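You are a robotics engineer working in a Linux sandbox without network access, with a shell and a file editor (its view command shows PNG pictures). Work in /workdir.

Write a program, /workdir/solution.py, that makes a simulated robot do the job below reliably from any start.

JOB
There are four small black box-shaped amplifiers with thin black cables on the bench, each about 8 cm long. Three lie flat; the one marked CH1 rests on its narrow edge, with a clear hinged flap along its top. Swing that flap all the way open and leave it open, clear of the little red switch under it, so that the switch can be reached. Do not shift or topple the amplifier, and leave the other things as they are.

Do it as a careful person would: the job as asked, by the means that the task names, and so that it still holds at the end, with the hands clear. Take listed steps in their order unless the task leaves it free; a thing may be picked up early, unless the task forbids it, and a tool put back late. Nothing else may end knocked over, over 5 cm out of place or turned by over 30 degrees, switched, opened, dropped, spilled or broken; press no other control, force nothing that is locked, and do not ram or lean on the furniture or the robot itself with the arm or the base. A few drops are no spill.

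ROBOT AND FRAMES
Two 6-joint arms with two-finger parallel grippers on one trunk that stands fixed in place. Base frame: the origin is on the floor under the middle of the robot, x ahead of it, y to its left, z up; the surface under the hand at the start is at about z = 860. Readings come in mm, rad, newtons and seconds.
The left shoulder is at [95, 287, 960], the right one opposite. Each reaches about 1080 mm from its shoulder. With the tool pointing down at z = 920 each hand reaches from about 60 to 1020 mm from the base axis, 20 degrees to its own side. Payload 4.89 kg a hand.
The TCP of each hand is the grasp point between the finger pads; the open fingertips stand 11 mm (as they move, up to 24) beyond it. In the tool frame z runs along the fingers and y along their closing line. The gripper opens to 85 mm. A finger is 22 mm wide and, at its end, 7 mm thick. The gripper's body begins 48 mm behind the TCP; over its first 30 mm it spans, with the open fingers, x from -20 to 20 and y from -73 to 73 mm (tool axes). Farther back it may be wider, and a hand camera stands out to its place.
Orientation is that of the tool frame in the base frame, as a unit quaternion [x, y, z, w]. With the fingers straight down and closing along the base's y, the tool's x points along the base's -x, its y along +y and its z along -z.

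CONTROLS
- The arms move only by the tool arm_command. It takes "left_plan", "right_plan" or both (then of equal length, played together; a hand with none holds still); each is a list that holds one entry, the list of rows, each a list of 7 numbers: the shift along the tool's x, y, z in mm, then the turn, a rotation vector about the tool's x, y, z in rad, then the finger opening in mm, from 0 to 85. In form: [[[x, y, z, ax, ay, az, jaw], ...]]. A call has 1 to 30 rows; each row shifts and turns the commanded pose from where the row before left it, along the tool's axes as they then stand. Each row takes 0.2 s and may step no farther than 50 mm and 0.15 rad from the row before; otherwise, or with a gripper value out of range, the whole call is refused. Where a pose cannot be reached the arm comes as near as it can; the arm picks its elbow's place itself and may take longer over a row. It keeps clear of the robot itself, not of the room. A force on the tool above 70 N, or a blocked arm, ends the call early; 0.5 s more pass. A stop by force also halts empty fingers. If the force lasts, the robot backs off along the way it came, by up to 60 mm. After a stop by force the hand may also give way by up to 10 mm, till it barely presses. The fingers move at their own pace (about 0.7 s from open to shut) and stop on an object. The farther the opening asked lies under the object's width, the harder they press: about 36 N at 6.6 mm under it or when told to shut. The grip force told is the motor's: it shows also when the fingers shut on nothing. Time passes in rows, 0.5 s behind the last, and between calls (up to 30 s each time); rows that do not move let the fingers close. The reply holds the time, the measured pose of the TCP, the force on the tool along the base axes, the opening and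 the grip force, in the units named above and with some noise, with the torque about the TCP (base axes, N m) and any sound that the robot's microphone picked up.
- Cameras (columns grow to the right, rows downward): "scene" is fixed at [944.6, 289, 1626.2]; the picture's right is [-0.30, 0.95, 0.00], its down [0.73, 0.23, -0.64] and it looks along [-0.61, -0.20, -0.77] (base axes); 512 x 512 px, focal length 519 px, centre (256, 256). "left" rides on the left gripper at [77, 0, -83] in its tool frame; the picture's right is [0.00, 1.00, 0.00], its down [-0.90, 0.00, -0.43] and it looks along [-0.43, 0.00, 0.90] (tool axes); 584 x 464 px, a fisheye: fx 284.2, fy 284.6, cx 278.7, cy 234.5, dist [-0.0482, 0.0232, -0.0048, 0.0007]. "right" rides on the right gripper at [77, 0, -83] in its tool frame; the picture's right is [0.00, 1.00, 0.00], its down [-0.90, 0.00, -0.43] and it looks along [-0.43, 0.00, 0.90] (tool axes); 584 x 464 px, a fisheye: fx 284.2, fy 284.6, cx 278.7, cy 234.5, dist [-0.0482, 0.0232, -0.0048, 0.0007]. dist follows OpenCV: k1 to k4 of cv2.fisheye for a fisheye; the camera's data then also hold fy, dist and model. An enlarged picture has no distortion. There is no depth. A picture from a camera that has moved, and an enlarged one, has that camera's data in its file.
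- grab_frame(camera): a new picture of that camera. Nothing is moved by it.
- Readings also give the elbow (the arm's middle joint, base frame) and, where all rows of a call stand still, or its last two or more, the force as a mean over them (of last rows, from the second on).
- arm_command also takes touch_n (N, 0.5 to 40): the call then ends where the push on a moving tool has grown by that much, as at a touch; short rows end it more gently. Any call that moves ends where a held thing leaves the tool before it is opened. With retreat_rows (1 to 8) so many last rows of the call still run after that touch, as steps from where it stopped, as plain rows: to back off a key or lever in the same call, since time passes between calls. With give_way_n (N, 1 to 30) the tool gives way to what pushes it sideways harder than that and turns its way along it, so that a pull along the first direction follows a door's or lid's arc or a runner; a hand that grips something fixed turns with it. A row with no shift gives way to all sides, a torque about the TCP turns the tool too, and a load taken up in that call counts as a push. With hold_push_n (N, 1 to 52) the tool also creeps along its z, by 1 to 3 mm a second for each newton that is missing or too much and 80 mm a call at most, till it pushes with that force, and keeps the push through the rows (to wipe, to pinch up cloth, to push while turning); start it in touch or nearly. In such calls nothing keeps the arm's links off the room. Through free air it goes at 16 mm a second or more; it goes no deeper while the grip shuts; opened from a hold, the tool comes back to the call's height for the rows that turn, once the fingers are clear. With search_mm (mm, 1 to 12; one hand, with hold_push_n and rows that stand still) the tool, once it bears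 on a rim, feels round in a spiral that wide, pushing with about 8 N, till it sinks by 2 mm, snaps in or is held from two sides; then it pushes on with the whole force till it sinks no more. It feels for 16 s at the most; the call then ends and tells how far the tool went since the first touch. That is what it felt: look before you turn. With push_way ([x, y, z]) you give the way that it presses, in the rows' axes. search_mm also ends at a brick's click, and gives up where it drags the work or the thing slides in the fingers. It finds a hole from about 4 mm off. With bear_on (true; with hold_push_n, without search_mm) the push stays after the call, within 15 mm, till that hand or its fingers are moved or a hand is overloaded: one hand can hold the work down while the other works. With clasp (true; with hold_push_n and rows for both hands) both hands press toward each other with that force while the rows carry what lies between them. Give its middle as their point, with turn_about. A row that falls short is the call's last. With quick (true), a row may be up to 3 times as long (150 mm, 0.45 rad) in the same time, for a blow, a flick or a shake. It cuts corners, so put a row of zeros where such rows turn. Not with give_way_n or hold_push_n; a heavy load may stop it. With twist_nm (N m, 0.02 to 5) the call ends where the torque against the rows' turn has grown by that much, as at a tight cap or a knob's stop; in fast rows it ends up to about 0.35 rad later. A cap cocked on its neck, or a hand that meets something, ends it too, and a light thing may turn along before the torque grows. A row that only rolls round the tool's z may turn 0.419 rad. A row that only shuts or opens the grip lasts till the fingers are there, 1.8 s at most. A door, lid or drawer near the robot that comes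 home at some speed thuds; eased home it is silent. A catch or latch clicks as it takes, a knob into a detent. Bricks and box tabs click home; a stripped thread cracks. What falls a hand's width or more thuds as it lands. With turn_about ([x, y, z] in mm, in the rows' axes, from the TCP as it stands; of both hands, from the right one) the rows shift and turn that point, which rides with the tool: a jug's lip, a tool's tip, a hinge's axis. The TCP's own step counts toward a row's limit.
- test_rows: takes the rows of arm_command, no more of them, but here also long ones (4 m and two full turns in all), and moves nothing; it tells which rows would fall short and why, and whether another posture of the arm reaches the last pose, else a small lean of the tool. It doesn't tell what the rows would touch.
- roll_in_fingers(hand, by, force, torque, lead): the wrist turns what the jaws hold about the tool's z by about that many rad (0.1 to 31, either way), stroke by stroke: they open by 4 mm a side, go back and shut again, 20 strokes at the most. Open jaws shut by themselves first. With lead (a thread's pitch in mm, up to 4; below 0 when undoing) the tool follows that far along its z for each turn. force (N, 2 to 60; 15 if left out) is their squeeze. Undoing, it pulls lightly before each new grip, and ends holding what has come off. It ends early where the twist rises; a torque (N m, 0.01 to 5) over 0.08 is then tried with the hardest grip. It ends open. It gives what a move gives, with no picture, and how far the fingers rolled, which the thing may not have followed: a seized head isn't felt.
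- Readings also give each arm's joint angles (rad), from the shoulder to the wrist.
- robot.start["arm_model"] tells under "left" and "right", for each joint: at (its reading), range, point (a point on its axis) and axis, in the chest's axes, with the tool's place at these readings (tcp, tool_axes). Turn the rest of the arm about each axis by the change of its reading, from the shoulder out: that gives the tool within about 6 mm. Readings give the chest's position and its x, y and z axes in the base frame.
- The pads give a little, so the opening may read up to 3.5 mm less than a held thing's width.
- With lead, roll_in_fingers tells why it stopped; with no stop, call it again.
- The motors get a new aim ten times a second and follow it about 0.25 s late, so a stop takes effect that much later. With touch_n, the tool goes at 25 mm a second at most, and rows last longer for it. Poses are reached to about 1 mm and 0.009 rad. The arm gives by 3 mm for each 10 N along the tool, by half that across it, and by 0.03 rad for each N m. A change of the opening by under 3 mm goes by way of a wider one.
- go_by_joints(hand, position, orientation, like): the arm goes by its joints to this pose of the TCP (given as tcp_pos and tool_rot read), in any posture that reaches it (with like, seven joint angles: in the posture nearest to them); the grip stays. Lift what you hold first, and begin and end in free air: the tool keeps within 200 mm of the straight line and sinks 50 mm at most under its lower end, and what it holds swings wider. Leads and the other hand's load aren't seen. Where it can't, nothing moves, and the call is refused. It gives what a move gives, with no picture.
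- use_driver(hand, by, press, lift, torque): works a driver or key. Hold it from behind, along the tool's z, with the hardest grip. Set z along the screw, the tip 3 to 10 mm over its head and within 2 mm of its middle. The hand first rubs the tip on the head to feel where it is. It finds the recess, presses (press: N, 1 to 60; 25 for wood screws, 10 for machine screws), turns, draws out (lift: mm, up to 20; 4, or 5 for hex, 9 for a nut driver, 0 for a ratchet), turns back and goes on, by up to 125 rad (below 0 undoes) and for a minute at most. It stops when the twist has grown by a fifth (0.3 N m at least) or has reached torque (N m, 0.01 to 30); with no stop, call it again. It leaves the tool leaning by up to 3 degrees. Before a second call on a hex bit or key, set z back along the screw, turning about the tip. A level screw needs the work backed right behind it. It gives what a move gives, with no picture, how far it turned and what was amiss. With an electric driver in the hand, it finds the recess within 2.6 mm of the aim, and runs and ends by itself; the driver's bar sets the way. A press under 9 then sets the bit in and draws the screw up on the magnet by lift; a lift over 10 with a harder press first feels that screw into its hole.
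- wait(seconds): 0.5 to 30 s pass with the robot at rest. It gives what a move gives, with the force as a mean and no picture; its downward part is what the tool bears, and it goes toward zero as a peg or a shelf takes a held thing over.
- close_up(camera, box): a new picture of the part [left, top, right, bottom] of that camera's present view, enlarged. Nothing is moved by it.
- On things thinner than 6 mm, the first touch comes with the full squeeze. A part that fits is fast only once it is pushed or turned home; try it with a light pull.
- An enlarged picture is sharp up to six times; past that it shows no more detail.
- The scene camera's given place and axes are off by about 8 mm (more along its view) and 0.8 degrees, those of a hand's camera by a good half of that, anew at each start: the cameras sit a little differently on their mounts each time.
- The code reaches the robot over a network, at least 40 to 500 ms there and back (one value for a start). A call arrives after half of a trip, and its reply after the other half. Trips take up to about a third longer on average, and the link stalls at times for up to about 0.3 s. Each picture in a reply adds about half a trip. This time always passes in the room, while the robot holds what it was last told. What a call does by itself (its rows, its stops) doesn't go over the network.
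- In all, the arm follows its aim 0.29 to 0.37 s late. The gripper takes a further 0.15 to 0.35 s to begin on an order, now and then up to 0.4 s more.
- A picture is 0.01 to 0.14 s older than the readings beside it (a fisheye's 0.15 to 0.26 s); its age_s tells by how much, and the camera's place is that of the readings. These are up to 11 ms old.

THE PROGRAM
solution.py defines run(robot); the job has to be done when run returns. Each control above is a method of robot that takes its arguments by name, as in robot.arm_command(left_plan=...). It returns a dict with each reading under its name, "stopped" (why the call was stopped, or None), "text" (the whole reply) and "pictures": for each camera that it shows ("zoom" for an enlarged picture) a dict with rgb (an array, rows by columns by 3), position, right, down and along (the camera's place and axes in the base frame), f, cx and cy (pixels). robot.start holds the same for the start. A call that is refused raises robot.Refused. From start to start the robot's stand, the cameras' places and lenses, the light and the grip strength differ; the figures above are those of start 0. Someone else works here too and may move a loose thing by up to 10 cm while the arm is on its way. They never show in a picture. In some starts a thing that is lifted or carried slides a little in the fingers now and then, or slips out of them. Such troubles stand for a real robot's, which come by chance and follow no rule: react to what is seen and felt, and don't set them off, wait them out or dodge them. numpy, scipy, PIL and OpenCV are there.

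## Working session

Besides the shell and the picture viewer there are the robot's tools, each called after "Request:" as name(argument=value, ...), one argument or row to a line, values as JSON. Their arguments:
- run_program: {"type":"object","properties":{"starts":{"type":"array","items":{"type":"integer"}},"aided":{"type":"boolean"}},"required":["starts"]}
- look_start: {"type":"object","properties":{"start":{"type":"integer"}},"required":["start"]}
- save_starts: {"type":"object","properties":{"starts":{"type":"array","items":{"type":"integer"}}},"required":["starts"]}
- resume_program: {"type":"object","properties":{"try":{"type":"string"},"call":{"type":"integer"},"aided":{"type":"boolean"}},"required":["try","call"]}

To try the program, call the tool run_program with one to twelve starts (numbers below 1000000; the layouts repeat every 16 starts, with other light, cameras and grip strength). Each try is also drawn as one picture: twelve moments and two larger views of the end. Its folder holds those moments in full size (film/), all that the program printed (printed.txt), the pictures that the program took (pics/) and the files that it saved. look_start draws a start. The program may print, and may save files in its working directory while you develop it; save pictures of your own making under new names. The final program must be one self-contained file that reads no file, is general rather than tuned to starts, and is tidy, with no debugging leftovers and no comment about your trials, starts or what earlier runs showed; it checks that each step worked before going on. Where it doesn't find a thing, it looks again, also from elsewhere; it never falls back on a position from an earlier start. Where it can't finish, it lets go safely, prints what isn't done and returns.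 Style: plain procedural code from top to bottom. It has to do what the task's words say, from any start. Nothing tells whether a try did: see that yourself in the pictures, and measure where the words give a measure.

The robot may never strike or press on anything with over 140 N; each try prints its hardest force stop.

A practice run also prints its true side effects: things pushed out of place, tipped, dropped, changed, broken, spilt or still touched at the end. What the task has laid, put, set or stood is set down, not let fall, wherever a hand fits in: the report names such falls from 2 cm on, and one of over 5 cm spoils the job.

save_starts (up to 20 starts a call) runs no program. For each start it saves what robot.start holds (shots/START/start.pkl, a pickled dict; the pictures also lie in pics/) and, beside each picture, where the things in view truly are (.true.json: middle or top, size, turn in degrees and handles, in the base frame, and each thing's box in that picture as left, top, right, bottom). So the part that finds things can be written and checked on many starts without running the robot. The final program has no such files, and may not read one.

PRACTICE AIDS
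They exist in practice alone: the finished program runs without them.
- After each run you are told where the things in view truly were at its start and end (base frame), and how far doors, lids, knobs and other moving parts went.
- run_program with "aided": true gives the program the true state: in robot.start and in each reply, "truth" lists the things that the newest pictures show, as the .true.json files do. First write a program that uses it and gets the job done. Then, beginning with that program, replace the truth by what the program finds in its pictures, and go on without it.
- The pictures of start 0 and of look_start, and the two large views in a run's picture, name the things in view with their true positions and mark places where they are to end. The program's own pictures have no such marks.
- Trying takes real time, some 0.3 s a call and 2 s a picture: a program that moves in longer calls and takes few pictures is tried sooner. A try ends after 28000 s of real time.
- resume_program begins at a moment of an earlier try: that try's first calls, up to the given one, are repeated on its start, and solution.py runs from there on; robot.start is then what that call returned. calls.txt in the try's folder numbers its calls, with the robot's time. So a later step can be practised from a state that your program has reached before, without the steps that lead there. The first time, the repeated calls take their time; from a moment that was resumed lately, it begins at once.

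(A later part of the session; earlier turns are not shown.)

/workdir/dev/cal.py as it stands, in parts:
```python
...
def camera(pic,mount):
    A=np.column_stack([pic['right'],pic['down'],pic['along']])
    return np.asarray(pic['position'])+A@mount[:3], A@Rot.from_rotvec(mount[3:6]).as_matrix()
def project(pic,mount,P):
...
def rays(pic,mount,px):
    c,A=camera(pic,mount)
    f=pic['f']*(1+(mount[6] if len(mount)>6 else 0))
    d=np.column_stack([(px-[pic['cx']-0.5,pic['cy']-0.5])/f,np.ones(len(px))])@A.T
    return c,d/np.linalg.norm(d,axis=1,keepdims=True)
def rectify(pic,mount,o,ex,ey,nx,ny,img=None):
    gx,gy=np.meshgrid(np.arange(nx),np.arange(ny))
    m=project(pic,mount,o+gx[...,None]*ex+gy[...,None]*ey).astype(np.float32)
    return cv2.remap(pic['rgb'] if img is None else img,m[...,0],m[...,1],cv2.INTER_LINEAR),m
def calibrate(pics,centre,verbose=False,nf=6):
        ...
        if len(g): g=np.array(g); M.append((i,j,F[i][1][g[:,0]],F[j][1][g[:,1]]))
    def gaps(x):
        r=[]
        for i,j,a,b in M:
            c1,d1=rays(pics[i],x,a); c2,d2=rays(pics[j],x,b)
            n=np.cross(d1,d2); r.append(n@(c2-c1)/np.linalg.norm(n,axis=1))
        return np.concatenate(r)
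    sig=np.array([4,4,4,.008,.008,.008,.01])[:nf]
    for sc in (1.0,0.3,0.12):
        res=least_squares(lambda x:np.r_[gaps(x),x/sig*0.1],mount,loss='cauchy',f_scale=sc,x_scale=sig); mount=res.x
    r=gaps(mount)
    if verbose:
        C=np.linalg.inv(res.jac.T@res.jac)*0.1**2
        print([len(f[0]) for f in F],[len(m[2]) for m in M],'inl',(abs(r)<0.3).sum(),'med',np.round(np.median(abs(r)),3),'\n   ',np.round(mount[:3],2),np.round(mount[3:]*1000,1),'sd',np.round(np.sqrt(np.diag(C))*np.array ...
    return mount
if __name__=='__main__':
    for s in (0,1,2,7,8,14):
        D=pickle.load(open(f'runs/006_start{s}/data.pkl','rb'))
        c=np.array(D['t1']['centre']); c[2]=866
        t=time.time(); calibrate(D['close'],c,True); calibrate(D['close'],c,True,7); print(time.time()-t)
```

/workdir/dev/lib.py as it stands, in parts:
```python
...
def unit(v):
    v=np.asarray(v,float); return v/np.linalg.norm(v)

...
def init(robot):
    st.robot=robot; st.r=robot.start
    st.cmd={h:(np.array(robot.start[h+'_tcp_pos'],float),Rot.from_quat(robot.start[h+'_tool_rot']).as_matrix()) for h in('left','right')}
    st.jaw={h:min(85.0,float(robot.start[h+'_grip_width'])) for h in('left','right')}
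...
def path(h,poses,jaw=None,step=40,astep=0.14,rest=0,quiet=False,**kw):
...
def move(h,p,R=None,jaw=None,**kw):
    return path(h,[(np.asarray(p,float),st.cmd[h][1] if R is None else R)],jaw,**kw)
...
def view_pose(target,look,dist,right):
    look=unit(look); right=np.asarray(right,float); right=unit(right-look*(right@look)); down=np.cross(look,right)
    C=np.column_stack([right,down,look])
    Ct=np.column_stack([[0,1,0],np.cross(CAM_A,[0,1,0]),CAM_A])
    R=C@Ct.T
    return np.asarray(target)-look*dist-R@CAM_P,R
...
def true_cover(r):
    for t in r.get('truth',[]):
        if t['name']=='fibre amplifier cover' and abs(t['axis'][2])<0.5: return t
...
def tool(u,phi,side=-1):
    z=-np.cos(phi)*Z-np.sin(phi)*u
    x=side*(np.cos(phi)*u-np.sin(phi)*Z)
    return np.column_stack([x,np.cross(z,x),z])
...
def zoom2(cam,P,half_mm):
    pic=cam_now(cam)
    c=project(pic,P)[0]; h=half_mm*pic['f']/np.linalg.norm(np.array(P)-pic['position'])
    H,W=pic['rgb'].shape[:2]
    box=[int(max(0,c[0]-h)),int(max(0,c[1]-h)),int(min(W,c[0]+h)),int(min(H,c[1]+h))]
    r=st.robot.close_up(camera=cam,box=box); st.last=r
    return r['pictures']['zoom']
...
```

```bash
cd /workdir; python3 - <<'EOF'
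s=open('dev/cal.py').read()
a=s.index('    def gaps'); b=s.index("if __name__")
s=s[:a]+'''    def gaps(x):
        r=[];H=[]
        for i,j,a,b in M:
            c1,d1=rays(pics[i],x,a); c2,d2=rays(pics[j],x,b)
            n=np.cross(d1,d2); nn=np.linalg.norm(n,axis=1)
            t=(np.cross(c2-c1,d2)*n).sum(1)/nn**2
            r.append(n@(c2-c1)/nn*200/np.maximum(t,50)); H.append(c1+d1*t[:,None])
        return np.concatenate(r),np.vstack(H)
    sig=np.array([4,4,4,.008,.008,.008,.01])[:nf]
    for sc in (3,2,1.5,1.0,0.6,0.4,0.3,0.2,0.15,0.15,0.15,0.15):
        r,P=gaps(mount)
        J=np.column_stack([(gaps(mount+e*sig*1e-3)[0]-r)/1e-3 for e in np.eye(nf)])
        w=1/(1+(r/sc)**2)**2*(abs(P[:,2]-centre[2]-5)<30)/max(sc,0.2)**2
        Hs=J.T@(J*w[:,None])+np.eye(nf)
        mount=mount-sig*np.linalg.solve(Hs,J.T@(w*r)+mount/sig)
    r,P=gaps(mount)
    if verbose:
        C=np.linalg.inv(Hs); z=P[abs(r)<0.2,2]; h,e=np.histogram(z,np.arange(850,895,0.5))
        print(len(r),'inl',(abs(r)<0.3).sum(),'med',np.round(np.median(abs(r)),3),np.round(mount[:3],2),np.round(mount[3:]*1000,1),'sd',np.round(np.sqrt(np.diag(C))*sig*np.array([1,1,1,1e3,1e3,1e3,1e3])[:nf],2),'bench',np.median(z[z<862]).round(2),(z<862).sum())
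    return mount
'''+s[b:]
open('dev/cal.py','w').write(s)
EOF
python3 dev/cal.py
```

```text
804 inl 386 med 0.423 [ 1.31  2.34 -0.58] [ 1.1 12.7 14.3] sd [0.23 0.17 3.82 0.77 0.98 1.83] bench 860.1 4
804 inl 387 med 0.426 [ 1.25  2.31 -0.48] [ 1.  12.9 14.   1.1] sd [0.29 0.23 3.82 1.05 1.24 1.85 5.64] bench 860.13 4
6.1289427280426025
732 inl 345 med 0.459 [-3.06  1.14  4.92] [-7.3  8.4 -7.4] sd [0.39 0.19 2.67 0.83 1.72 1.74] bench 860.89 8
732 inl 345 med 0.46 [-3.08  1.12  4.92] [-7.4  8.5 -7.4  0.5] sd [0.42 0.27 2.74 1.25 1.89 1.74 6.51] bench 860.89 8
6.16639256477356
795 inl 373 med 0.345 [0.02 0.67 1.56] [-4.1 -0.7  4. ] sd [0.24 0.17 3.45 0.82 1.05 1.61] bench 859.18 6
795 inl 373 med 0.351 [0.12 0.79 1.54] [-3.5 -1.3  3.9 -2.9] sd [0.29 0.23 3.46 1.09 1.31 1.6  5.44] bench 859.14 6
5.583082675933838
797 inl 394 med 0.328 [ 3.26 -1.96 -1.82] [ 0.5 -1.5  3.6] sd [0.22 0.16 2.68 0.69 0.92 1.3 ] bench 858.07 10
797 inl 393 med 0.318 [ 3.17 -2.09 -1.86] [-0.2 -1.1  3.6  2.9] sd [0.27 0.22 2.67 1.03 1.16 1.38 4.82] bench 858.11 10
5.387497425079346
768 inl 404 med 0.256 [ 4.97 -2.61  1.66] [-12.8  10.8 -17.6] sd [0.23 0.16 3.84 0.79 0.88 1.63] bench 859.35 4
768 inl 404 med 0.258 [ 5.03 -2.51  1.66] [-12.3  10.5 -17.7  -2.5] sd [0.26 0.2  3.85 0.96 0.99 1.59 4.63] bench 860.88 3
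5.037888526916504
745 inl 394 med 0.235 [ 3.55 -1.9  -5.14] [4.3 4.8 4. ] sd [0.24 0.22 3.3  0.95 1.01 1.49] bench 860.02 9
745 inl 390 med 0.24 [ 3.12 -1.9  -5.05] [ 4.1  6.3  3.  12.4] sd [0.26 0.21 3.32 0.87 1.06 1.49 3.42] bench 860.25 9
4.04873514175415
```

```bash
cd /workdir; cat > dev/e6.py <<'EOF'
def run(robot):
    init(robot)
    D={'wide':[],'close':[]}
    t=true_cover(robot.start); D['t1']=t
    move('left',[450,480,1180],quiet=True)
    piv=np.array(t['pivot']); u=unit(np.cross(Z,t['axis'])); n=np.cross(Z,u)
    c=piv+u*30; c[2]=878
    for (a,b,yaw,dist,du) in [(0,0,0,180,0),(0,0,0,280,0),(0,0,0,220,70),(0,0,0,220,-50),(25,0,30,190,0),(0,35,0,240,0),(0,50,0,200,0),(-35,0,-30,190,0),(-45,0,0,220,0),(0,-35,0,190,0),(0,-20,40,240,0),(0,0,75,190,0),(0,25,90,190,0),(0,35,90,210,0),(0,0,140,200,0),(-30,0,180,200,0)]:
        look=unit(-Z+np.tan(np.radians(a))*u+np.tan(np.radians(b))*n)
        right=Rot.from_rotvec(Z*np.radians(yaw)).apply(tool(u,0)[:,1])
        p,R=view_pose(c+u*du,look,dist,right)
        if move('right',p,R,85,rest=2,quiet=True) is None: print(a,b,yaw); continue
        D['wide'].append(zoom2('right',c,75)); D['close'].append(zoom2('right',c,46))
    pickle.dump(D,open('data.pkl','wb'))
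EOF
cat dev/lib.py dev/e6.py > solution.py
```

```text
(no output)
```

Request:
run_program(
  starts=[2],
  aided=true,
)

```text
start 2: the program ran to its end; ended at 56 s after 66 calls; force stops 0; side effects: carton was pushed out of place; picture: runs/007_start2/film.png
truly, at the start (base frame, mm): fibre amplifier cover middle [617.0, -34.0, 888.0], turned to -0.0 degrees (shut 0.0, open 110.0); carton lid middle [527.0, -412.0, 972.0], turned to -0.0 degrees (shut 0.0, open 175.0); grey sensor lead middle [620.0, -270.0, 866.0]; angled pick head plunger middle [686.0, -243.0, 873.0], slid to -0.0 (shut 0.0, open 5.0); side pick head plunger middle [688.0, -316.0, 872.0], slid to -0.0 (shut 0.0, open 5.0); parts carton middle [525.0, -412.0, 916.0], turned 91.0 degrees; angled pick head middle [676.0, -194.0, 871.0], turned 49.0 degrees; grey sensor lead middle [665.0, -382.0, 876.0]; grey cable coil middle [559.0, -198.0, 867.0], turned -10.0 degrees; side pick head middle [725.0, -278.0, 871.0], turned -89.0 degrees; sprung pick pad middle [735.0, -238.0, 876.0], slid to -0.0 (shut 0.0, open 3.0); grey sensor lead middle [714.0, -202.0, 870.0]; sprung pick pad middle [678.0, -157.0, 875.0], slid to -0.0 (shut 0.0, open 3.0); grey cable coil middle [674.0, -419.0, 866.0], turned 162.0 degrees; black sensor lead middle [650.0, 63.0, 865.0]; cable marker sleeve middle [665.0, 85.0, 863.0], turned 38.0 degrees
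truly, at the end (base frame, mm): fibre amplifier cover middle [617.0, -34.0, 888.0], turned to -0.0 degrees (shut 0.0, open 110.0); fibre amplifier middle [619.0, -28.0, 872.0], turned 75.0 degrees; black sensor lead middle [653.0, -70.0, 874.0]; black sensor lead middle [627.0, -35.0, 864.0]; fibre amplifier middle [627.0, -71.0, 865.0], turned 76.0 degrees; cable marker sleeve middle [637.0, -26.0, 863.0], turned 35.0 degrees; black sensor lead middle [660.0, -24.0, 868.0]; fibre amplifier cover middle [640.0, -80.0, 865.0], turned to 0.0 degrees (shut 0.0, open 110.0); black cable coil middle [570.0, -4.0, 870.0], turned 47.0 degrees; black sensor lead middle [618.0, 21.0, 867.0]; black cable coil middle [674.0, -86.0, 867.0], turned -97.0 degrees; fibre amplifier middle [663.0, 12.0, 867.0], turned 108.0 degrees; fibre amplifier middle [681.0, -99.0, 876.0], turned 124.0 degrees; fibre amplifier cover middle [672.0, -113.0, 874.0], turned to 0.0 degrees (shut 0.0, open 110.0); fibre amplifier cover middle [679.0, 11.0, 868.0], turned to -0.0 degrees (shut 0.0, open 110.0); black cable hank middle [709.0, -66.0, 865.0], turned -47.0 degrees
truly, parts that move: fibre amplifier cover turns from 0 (shut) to 110 (open) degrees: -0 at the start, -0 to -0 on the way, -0 at the end; carton lid turns from 0 (shut) to 175 (open) degrees: -0 at the start, -0 to -0 on the way, -0 at the end; angled pick head plunger slides from 0 (shut) to 5 (open) mm: -0 at the start, -0 to -0 on the way, -0 at the end; side pick head plunger slides from 0 (shut) to 5 (open) mm: -0 at the start, -0 to -0 on the way, -0 at the end; sprung pick pad slides from 0 (shut) to 3 (open) mm: -0 at the start, -0 to -0 on the way, -0 at the end; upright head plunger slides from 0 (shut) to 5 (open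) mm: -0 at the start, -0 to -0 on the way, -0 at the end; fibre amplifier cover turns from 0 (shut) to 110 (open) degrees: -0 at the start, -0 to -0 on the way, -0 at the end; fibre amplifier cover turns from 0 (shut) to 110 (open) degrees: 0 at the start, 0 to 0 on the way, 0 at the end
right t 32.2 aim [ 591.5 -129.6  933.3] err [-7.6 17.2 15. ] aerr 0.197 F [-0.1, 0.7, 0.0] w 85.2 0.1 stopped in row 5 (right hand): the arm was blocked (forearm on something outside); the commanded pose is now the measured one
```

```bash
cd /workdir; cat > dev/t1.py <<'EOF'
import sys; sys.path.insert(0,'dev')
from cal import *
D=pickle.load(open('runs/007_start2/data.pkl','rb'))
c=np.array(D['t1']['centre']); c[2]=866
m=calibrate(D['wide'],c,True); calibrate(D['wide'],c,True,7); calibrate(D['close'],c,True)
np.save('dev/mount7.npy',m)
ims=[cv2.resize(p['rgb'],(380,380),interpolation=cv2.INTER_AREA) for p in D['close']]
while len(ims)%5: ims.append(ims[0]*0)
cv2.imwrite('pics/m.png',np.vstack([np.hstack(ims[i:i+5]) for i in range(0,len(ims),5)])[:,:,::-1])
EOF
python3 dev/t1.py
```

```text
17235 inl 10427 med 0.175 [-0.74  1.95 -8.1 ] [2.4 2.2 0.7] sd [0.02 0.02 0.04 0.09 0.1  0.1 ] bench 859.11 499
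17235 inl 10422 med 0.175 [-0.71  1.94 -7.7 ] [ 2.3  2.   0.7 -1.9] sd [0.02 0.02 0.1  0.09 0.11 0.1  0.46] bench 859.3 513
6586 inl 3347 med 0.289 [-0.33  2.26 -8.29] [3.5 0.5 1. ] sd [0.05 0.05 0.09 0.21 0.21 0.18] bench 854.06 156
```

View /workdir/pics/m.png

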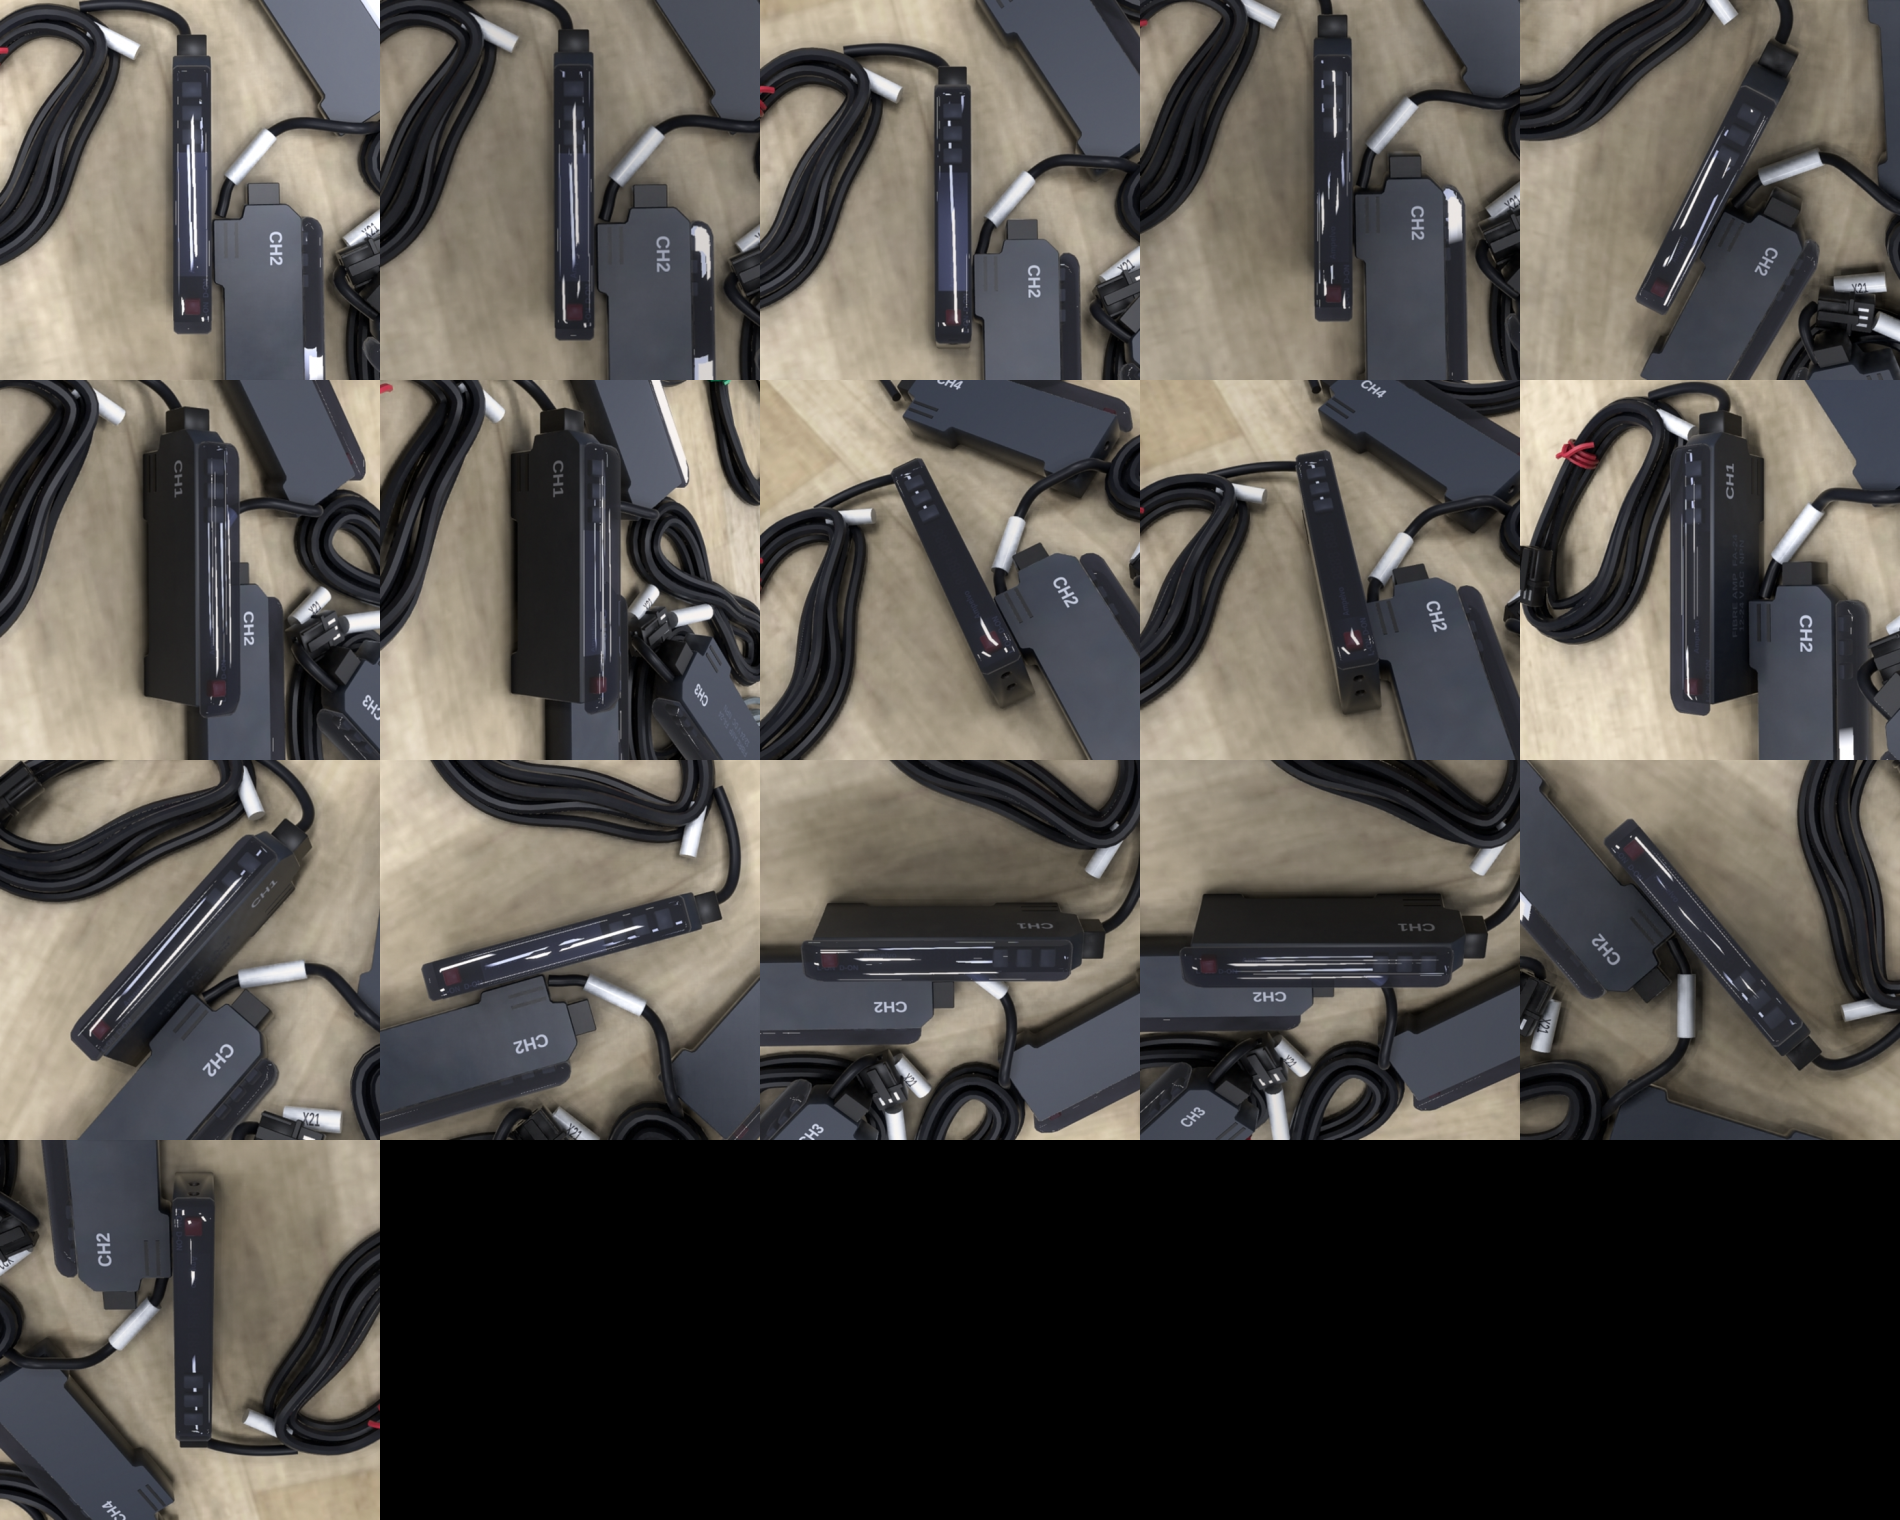

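```bash
cd /workdir; cat > dev/t2.py <<'EOF'
import sys; sys.path.insert(0,'dev')
from cal import *
D=pickle.load(open('runs/007_start2/data.pkl','rb')); m=np.load('dev/mount7.npy')
Z=np.array([0,0,1.]); a=np.radians(75); u=-np.array([np.cos(a),np.sin(a),0]); n=np.cross(Z,u)
O=np.array([626,-0.6,860.]); s=1/18
def show(pic,o,ex,ey,x0,y0,W,H):
    im,_=rectify(pic,m,o+ex*x0+ey*y0,ex*s,-ey*s,int(W/s),int(H/s))
    im=(255*(im/255.)**0.55).astype(np.uint8)
    for x in range(int(np.ceil(x0/5)*5),int(x0+W),5):
        for y in range(int(np.floor(y0/5)*5),int(y0-H),-5):
            c=(int((x-x0)/s),int((y0-y)/s)); cv2.drawMarker(im,c,(0,255,0),0,7,1)
        cv2.putText(im,str(x),(int((x-x0)/s)-8,12),0,0.45,(255,255,0),1)
    for y in range(int(np.floor(y0/5)*5),int(y0-H),-5): cv2.putText(im,str(y),(0,int((y0-y)/s)+4),0,0.45,(255,255,0),1)
    return im
P=D['close']
ims=[show(P[6],O-n*5,u,Z,-18,37,95,40),show(P[9],O+n*5,u,Z,-18,37,95,40),show(P[0],O+Z*27,u,n,-18,9,95,18)]
cv2.imwrite('pics/m.png',np.vstack(ims)[:,:,::-1])
EOF
python3 dev/t2.py
```

```text
(no output)
```

View /workdir/pics/m.png

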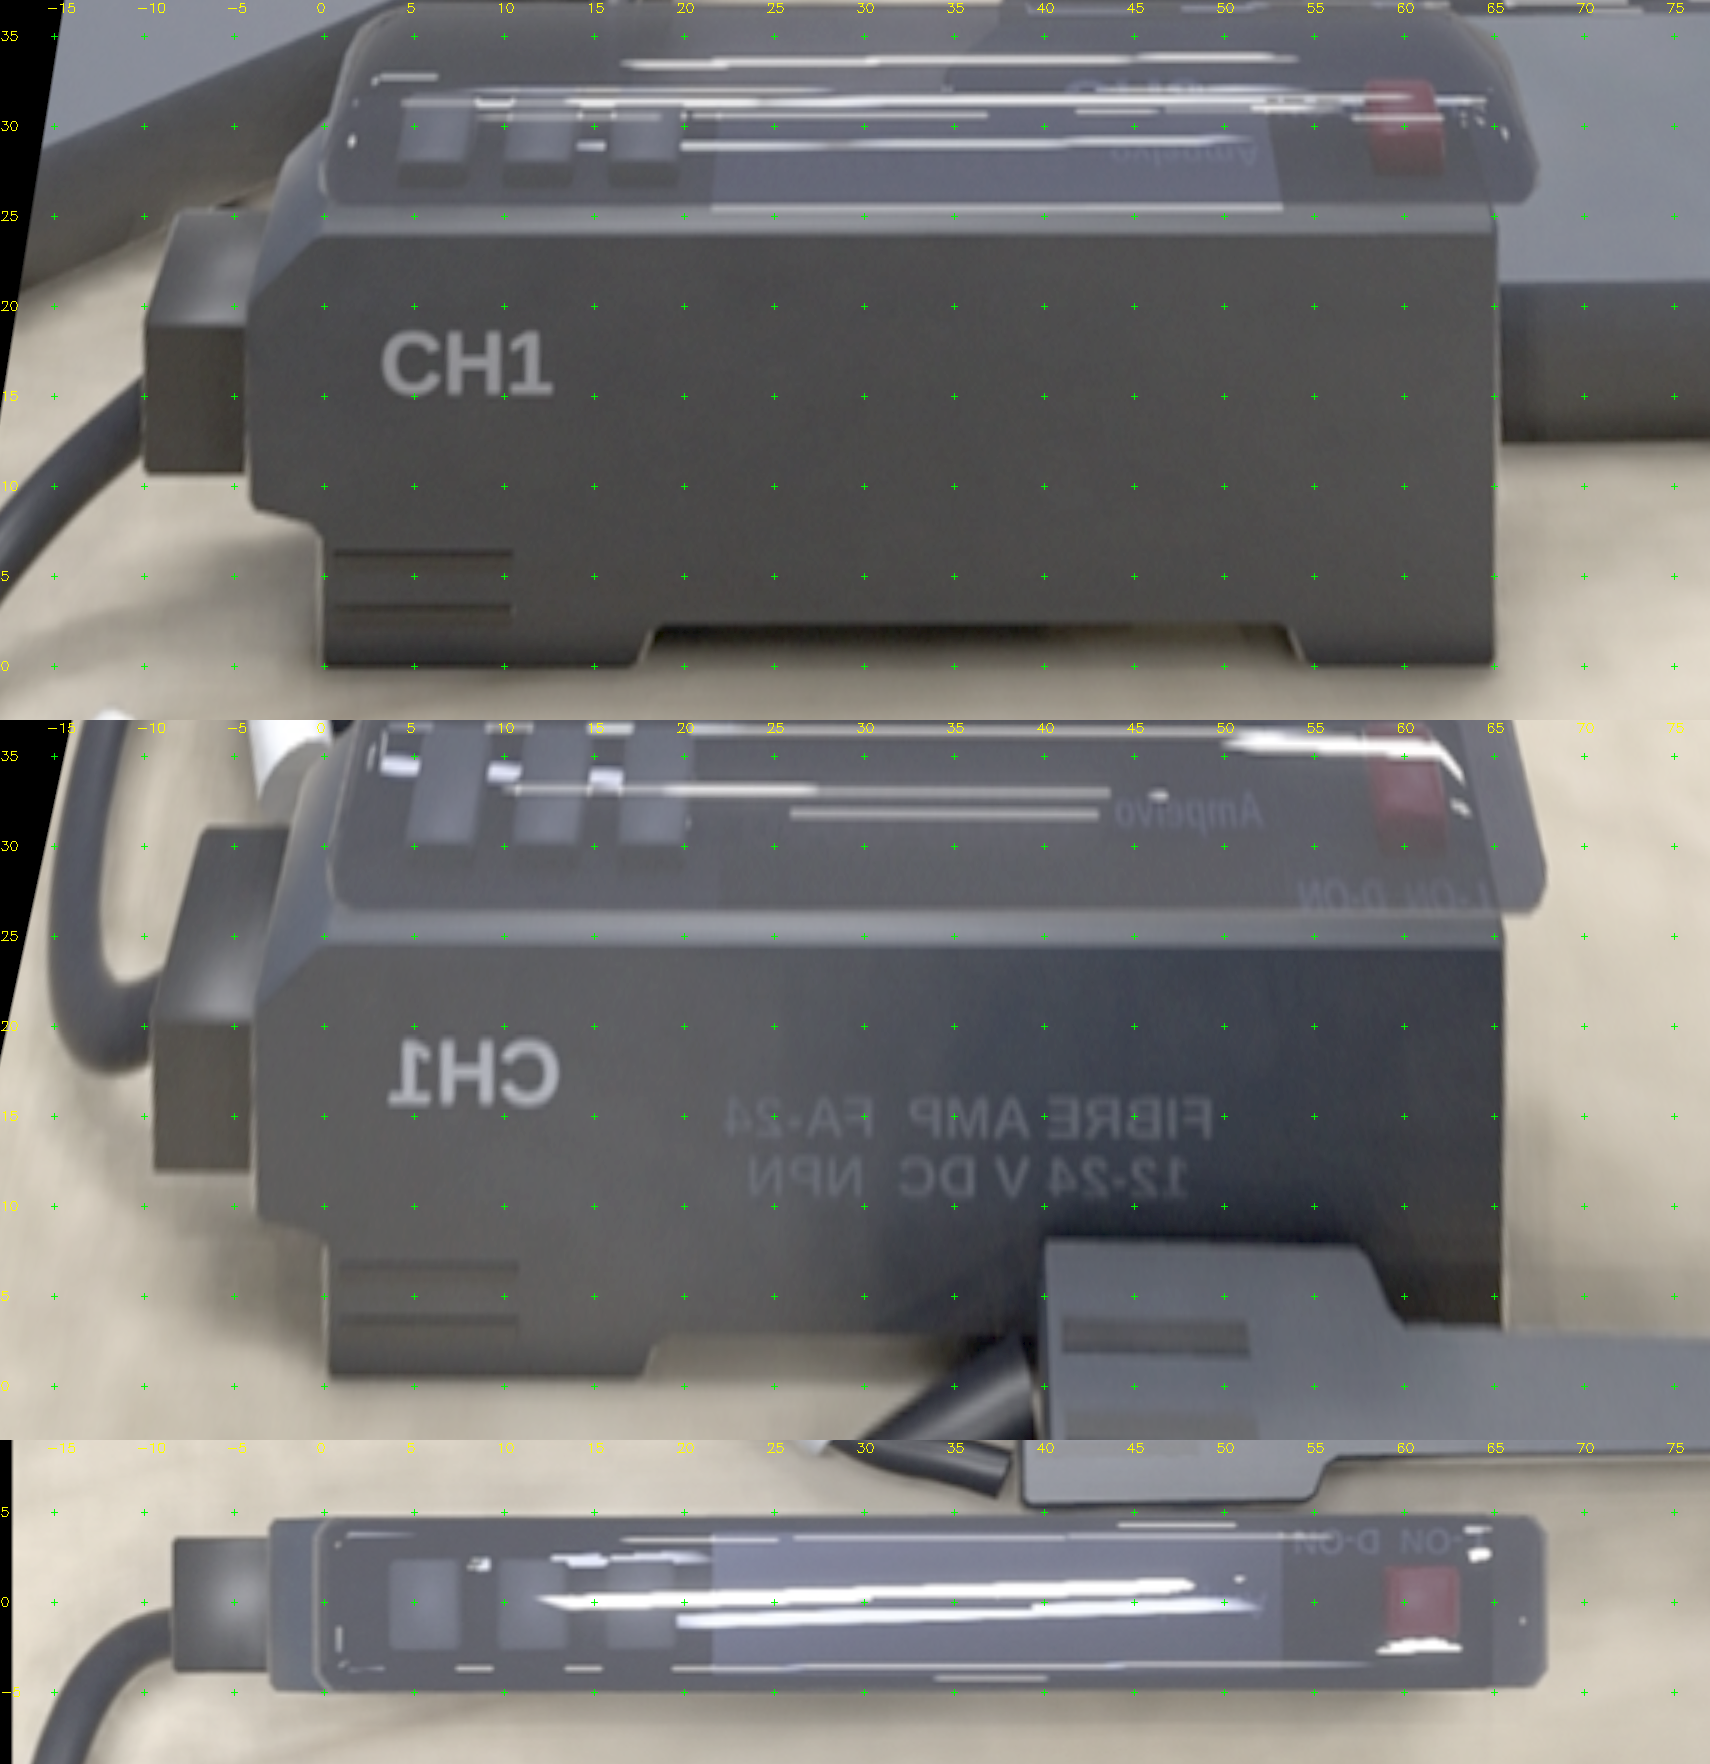

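```bash
cd /workdir; cat > dev/vis.py <<'EOF'
import numpy as np, cv2
from scipy.ndimage import map_coordinates
from scipy.spatial.transform import Rotation as Rot

UP = np.array([0.0, 0.0, 1.0])
HINGE = np.array([0.0, 0.0, 26.0])
SWITCH = np.array([60.7, 0.0, 27.5])


def slab(profile, half):
    return np.array([[a, s * half, h] for a, h in profile for s in (-1, 1)], float)


def ring(back, front, half, cut, h):
    return np.array([[a, s * w, h] for s in (-1, 1) for a, w in
                     ((back, half - cut), (back + cut, half), (front - cut, half), (front, half - cut))])


def shape(k):
    return [slab([(0, 2.3), (k[0], 2.3), (k[0], k[1]), (0, k[1])], k[2]),
            slab([(k[12], 0.2), (17.4, 0.2), (17.4, 8), (k[12], 8)], k[2]),
            slab([(54.5, 0.2), (k[0], 0.2), (k[0], 8), (54.5, 8)], k[2]),
            slab([(0, 8), (k[3], 9), (k[3], 20.5), (0, k[1])], k[2]),
            slab([(k[4], k[5]), (-3, k[5]), (-3, k[6]), (k[4], k[6])], k[7]),
            np.vstack([ring(0.6, k[8] - 0.7, k[9] - 0.3, 0.8, 25.3), ring(k[13], k[8], k[9], 1.0, 26.5),
                       ring(k[13] + 0.7, k[14], k[15], 1.0, k[10]), ring(2.5, k[16], k[17], 1.0, k[11])])]
K0 = np.array([65.3, 24.7, 4.9, -4, -10, 10, 18, 4, 68, 4.8, 29, 30.7, 0, 0, 67.3, 4.5, 65, 3])
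PARTS = shape(K0)


def axes(pose):
    return Rot.from_rotvec(UP * pose[3]).as_matrix()


def place(pose, points):
    return pose[:3] + points @ axes(pose).T


def swung(points, angle):
    return HINGE + Rot.from_rotvec([0, -angle, 0]).apply(points - HINGE)


def lens(pic, mount):
    given = np.column_stack([pic["right"], pic["down"], pic["along"]])
    return pic["position"] + given @ mount[:3], given @ Rot.from_rotvec(mount[3:]).as_matrix()


def project(pic, mount, points):
    eye, frame = lens(pic, mount)
    q = (points - eye) @ frame
    return q[..., :2] / q[..., 2:] * pic["f"] + [pic["cx"] - 0.5, pic["cy"] - 0.5]


def px_per_mm(pic, pose):
    return pic["f"] / ((place(pose, np.array([30.0, 0, 20])) - pic["position"]) @ pic["along"])


def sample(image, px):
    return map_coordinates(image, [px[..., 1], px[..., 0]], order=1, cval=np.nan)


def outline(pic, mount, pose, angle=0.0, parts=None):
    parts = parts or PARTS
    parts = parts[:-1] + [swung(parts[-1], angle)]
    hulls, points, normals, owner, ids = [], [], [], [], []
    for i, part in enumerate(parts):
        px = project(pic, mount, place(pose, part))
        a = cv2.convexHull(px.astype(np.float32), returnPoints=False)[:, 0]
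        b = np.roll(a, -1)
        side = px[b] - px[a]
        length = np.linalg.norm(side, axis=1) + 1e-9
        out = np.column_stack([side[:, 1], -side[:, 0]]) / length[:, None]
        hulls.append((out, (out * px[a]).sum(1)))
        for j, count in enumerate(np.round(length / px_per_mm(pic, pose)).astype(int)):
            for t in (np.arange(count) + 0.5) / max(count, 1):
                points.append(part[a[j]] * (1 - t) + part[b[j]] * t)
                normals.append(out[j])
                owner.append(i); ids.append((i, a[j], b[j], t))
    points, normals, owner = np.array(points), np.array(normals), np.array(owner)
    px = project(pic, mount, place(pose, points)) + normals * 0.15 * px_per_mm(pic, pose)
    free = np.all([(px @ out.T - reach).max(1) > 0 for out, reach in hulls], axis=0)
    outline.ids = np.array(ids)[free]
    return points[free], normals[free], owner[free] == len(parts) - 1


def prepare(pic):
    rgb = pic["rgb"].astype(np.float32)
    pic["grey"] = cv2.GaussianBlur(rgb.mean(2), (0, 0), 0.8)
    warm = cv2.GaussianBlur(rgb[..., 0] + rgb[..., 1] - 2 * rgb[..., 2], (0, 0), 3)
    pic["wood"] = float(np.median(pic["grey"][warm > np.percentile(warm, 75)]))
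    pic["light"] = np.clip((pic["grey"] / pic["wood"] - 0.45) / 0.25, 0, 1)
    return pic


def contrast(pic, px, normals, scale):
    outside = sample(pic["light"], px + normals * 1.3 * scale)
    inside = sample(pic["light"], px - normals * 1.3 * scale)
    return np.nan_to_num(outside * (1 - inside) - inside).mean(-1)


def best_shift(pic, mount, pose, reach, angle=0.0):
    points, normals, _ = outline(pic, mount, pose, angle)
    px, scale = project(pic, mount, place(pose, points)), px_per_mm(pic, pose)
    steps = np.arange(-reach, reach + 0.1, 1.0) * scale
    shifts = np.stack(np.meshgrid(steps, steps), -1).reshape(-1, 1, 2)
    scores = contrast(pic, px[::2] + shifts, normals[::2], scale)
    return scores.max(), points, normals, px + shifts[scores.argmax()]


def edges(pic, mount, pose, reach, angle=0.0, parts=None):
    points, normals, flap = outline(pic, mount, pose, angle, parts)
    px, scale = project(pic, mount, place(pose, points)), px_per_mm(pic, pose)
    t = np.arange(-reach - 0.8, reach + 0.81, 0.05)
    grey = sample(pic["grey"], px[:, None] + normals[:, None] * t[:, None] * scale) / pic["wood"]
    inside, outside = np.maximum(grey[:, :-32], grey[:, 6:-26]), np.minimum(grey[:, 32:], grey[:, 26:-6])
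    rise = np.nan_to_num((grey[:, 20:-12] - grey[:, 12:-20]) * (inside < 0.6) * (outside > 0.55) * (outside > 1.4 * inside))
    peak = rise.argmax(1)
    good = (rise.max(1) > 0.12) & (peak > 0) & (peak < rise.shape[1] - 1)
    edges.ids = outline.ids[good]; edges.total=len(good)
    return points[good], normals[good], (px + normals * t[peak + 16, None] * scale)[good]


SPREAD = np.array([50, 50, 10, 0.5, 4, 4, 4, 0.007, 0.007, 0.007, 0.1])


def solve(pics, marks, state, tolerance, free=slice(None)):
    def misses(x):
        return np.concatenate([((project(pic, x[4:10], place(x[:4], points)) - px) * normals).sum(1)
                               / px_per_mm(pic, state[:4]) + x[10] for pic, (points, normals, px) in zip(pics, marks)])

    state = state.copy()
    for _ in range(3):
        miss = misses(state)
        slope = np.column_stack([(misses(state + step * 1e-4) - miss) / 1e-4 for step in np.diag(SPREAD)[free]])
        weight = 0.2 / max(tolerance, 0.3) ** 2 / (1 + (miss / tolerance) ** 2) ** 2
        prior = (np.r_[np.zeros(4), state[4:]] / SPREAD)[free]
        H = slope.T @ (slope * weight[:, None]) + np.eye(len(prior))
        state[free] -= SPREAD[free] * np.linalg.solve(H, slope.T @ (weight * miss) + prior)
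    solve.sd = np.sqrt(np.diag(np.linalg.inv(H))) * SPREAD[free]
    return state, misses(state)


def fit(pics, state, free=slice(None), angle=0.0):
    state, _ = solve(pics, [best_shift(pic, state[4:10], state[:4], 14, angle)[1:] for pic in pics], state, 20, free)
    for reach in (2.5, 2, 1.5, 1, 0.7, 0.5, 0.5):
        marks = [edges(pic, state[4:10], state[:4], reach, angle) for pic in pics]
        state, miss = solve(pics, marks, state, reach / 2.5, free)
    return state, marks, miss


def draw(pic, state, marks=None, angle=0.0):
    im = pic['rgb'].copy()
    points, normals, _ = outline(pic, state[4:10], state[:4], angle)
    for x, y in project(pic, state[4:10], place(state[:4], points)): cv2.circle(im, (int(x*16), int(y*16)), 16, (255, 0, 0), -1, shift=4)
    if marks:
        for x, y in marks[2]: cv2.circle(im, (int(x*16), int(y*16)), 16, (0, 255, 0), -1, shift=4)
    return im
EOF
cat > dev/t3.py <<'EOF'
import sys,pickle,time; sys.path.insert(0,'dev')
import vis
from vis import *
from scipy.optimize import least_squares
np.set_printoptions(precision=3,suppress=True,linewidth=200)
D=pickle.load(open('runs/007_start2/data.pkl','rb')); P=[prepare(p) for p in D['close']]
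x=np.r_[626,-0.6,860,np.radians(255),np.zeros(7)]
t=time.time(); x,marks,miss=fit(P,x); print(time.time()-t,x,np.degrees(x[3]),len(miss),np.median(abs(miss)),solve.sd)
k=K0.copy()
for it in range(3):
    M=[];I=[]
    for p in P: M.append(edges(p,x[4:10],x[:4],0.7,parts=shape(k))); I.append(edges.ids)
    def res(v):
        x=v[:11];k=v[11:]; parts=shape(k); off=np.cumsum([0]+[len(q) for q in parts]); V=np.vstack(parts); r=[]
        for p,m,i in zip(P,M,I):
            o=off[i[:,0].astype(int)]; pts=V[o+i[:,1].astype(int)]*(1-i[:,3:])+V[o+i[:,2].astype(int)]*i[:,3:]
            r.append(((project(p,x[4:10],place(x[:4],pts))-m[2])*m[1]).sum(1)/px_per_mm(p,x[:4])+x[10])
        return np.r_[np.concatenate(r),(k-K0)*0.15,x[10]*3]
    v=least_squares(res,np.r_[x,k],loss='cauchy',f_scale=0.15,x_scale=np.r_[SPREAD/10,np.ones(len(k))]).x
    x,k=v[:11],v[11:]; print(x,np.degrees(x[3]),np.median(abs(res(v)))); print(k)
vis.PARTS=shape(k)
cv2.imwrite('pics/m.png',np.vstack([np.hstack([draw(P[i],x,M[i]) for i in r]) for r in ((0,4,6),(8,9,10))])[:,:,::-1])
EOF
python3 dev/t3.py
```

```text
2.58028244972229 [625.924  -0.702 861.036   4.453  -0.64    1.856  -7.68    0.002   0.002   0.001   0.041] 255.14059783094342 1729 0.05561617213526229 [0.053 0.081 0.13  0.001 0.168 0.327 0.474 0.002 0.001 0.001 0.028]
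[625.9    -0.879 859.786   4.453  -0.668   2.346  -7.193   0.004   0.002   0.001   0.012] 255.1119791216099 0.06353245159084021
[ 64.907  25.379   4.926  -4.3   -10.345  10.057  18.481   3.952  67.787   4.888  30.131  30.986   0.      0.189  66.476   4.657  65.      3.203]
[625.976  -0.626 859.856   4.453  -0.658   2.625  -6.71    0.005   0.002   0.001   0.19 ] 255.10950603488013 0.06595722926287878
[64.913 24.192  4.761 -3.788 -9.866 10.069 18.313  3.763 67.783  4.689 29.436 30.7   -0.     0.413 66.414  4.807 65.     3.   ]
[625.953  -0.718 859.78    4.452  -0.646   2.241  -6.888   0.004   0.002   0.001   0.066] 255.0898474757832 0.07351148603348998
[ 64.98   24.718   4.877  -4.047 -10.095  10.128  18.452   3.895  67.921   4.778  29.808  30.7     0.03    0.256  66.156   4.742  65.      3.   ]
```

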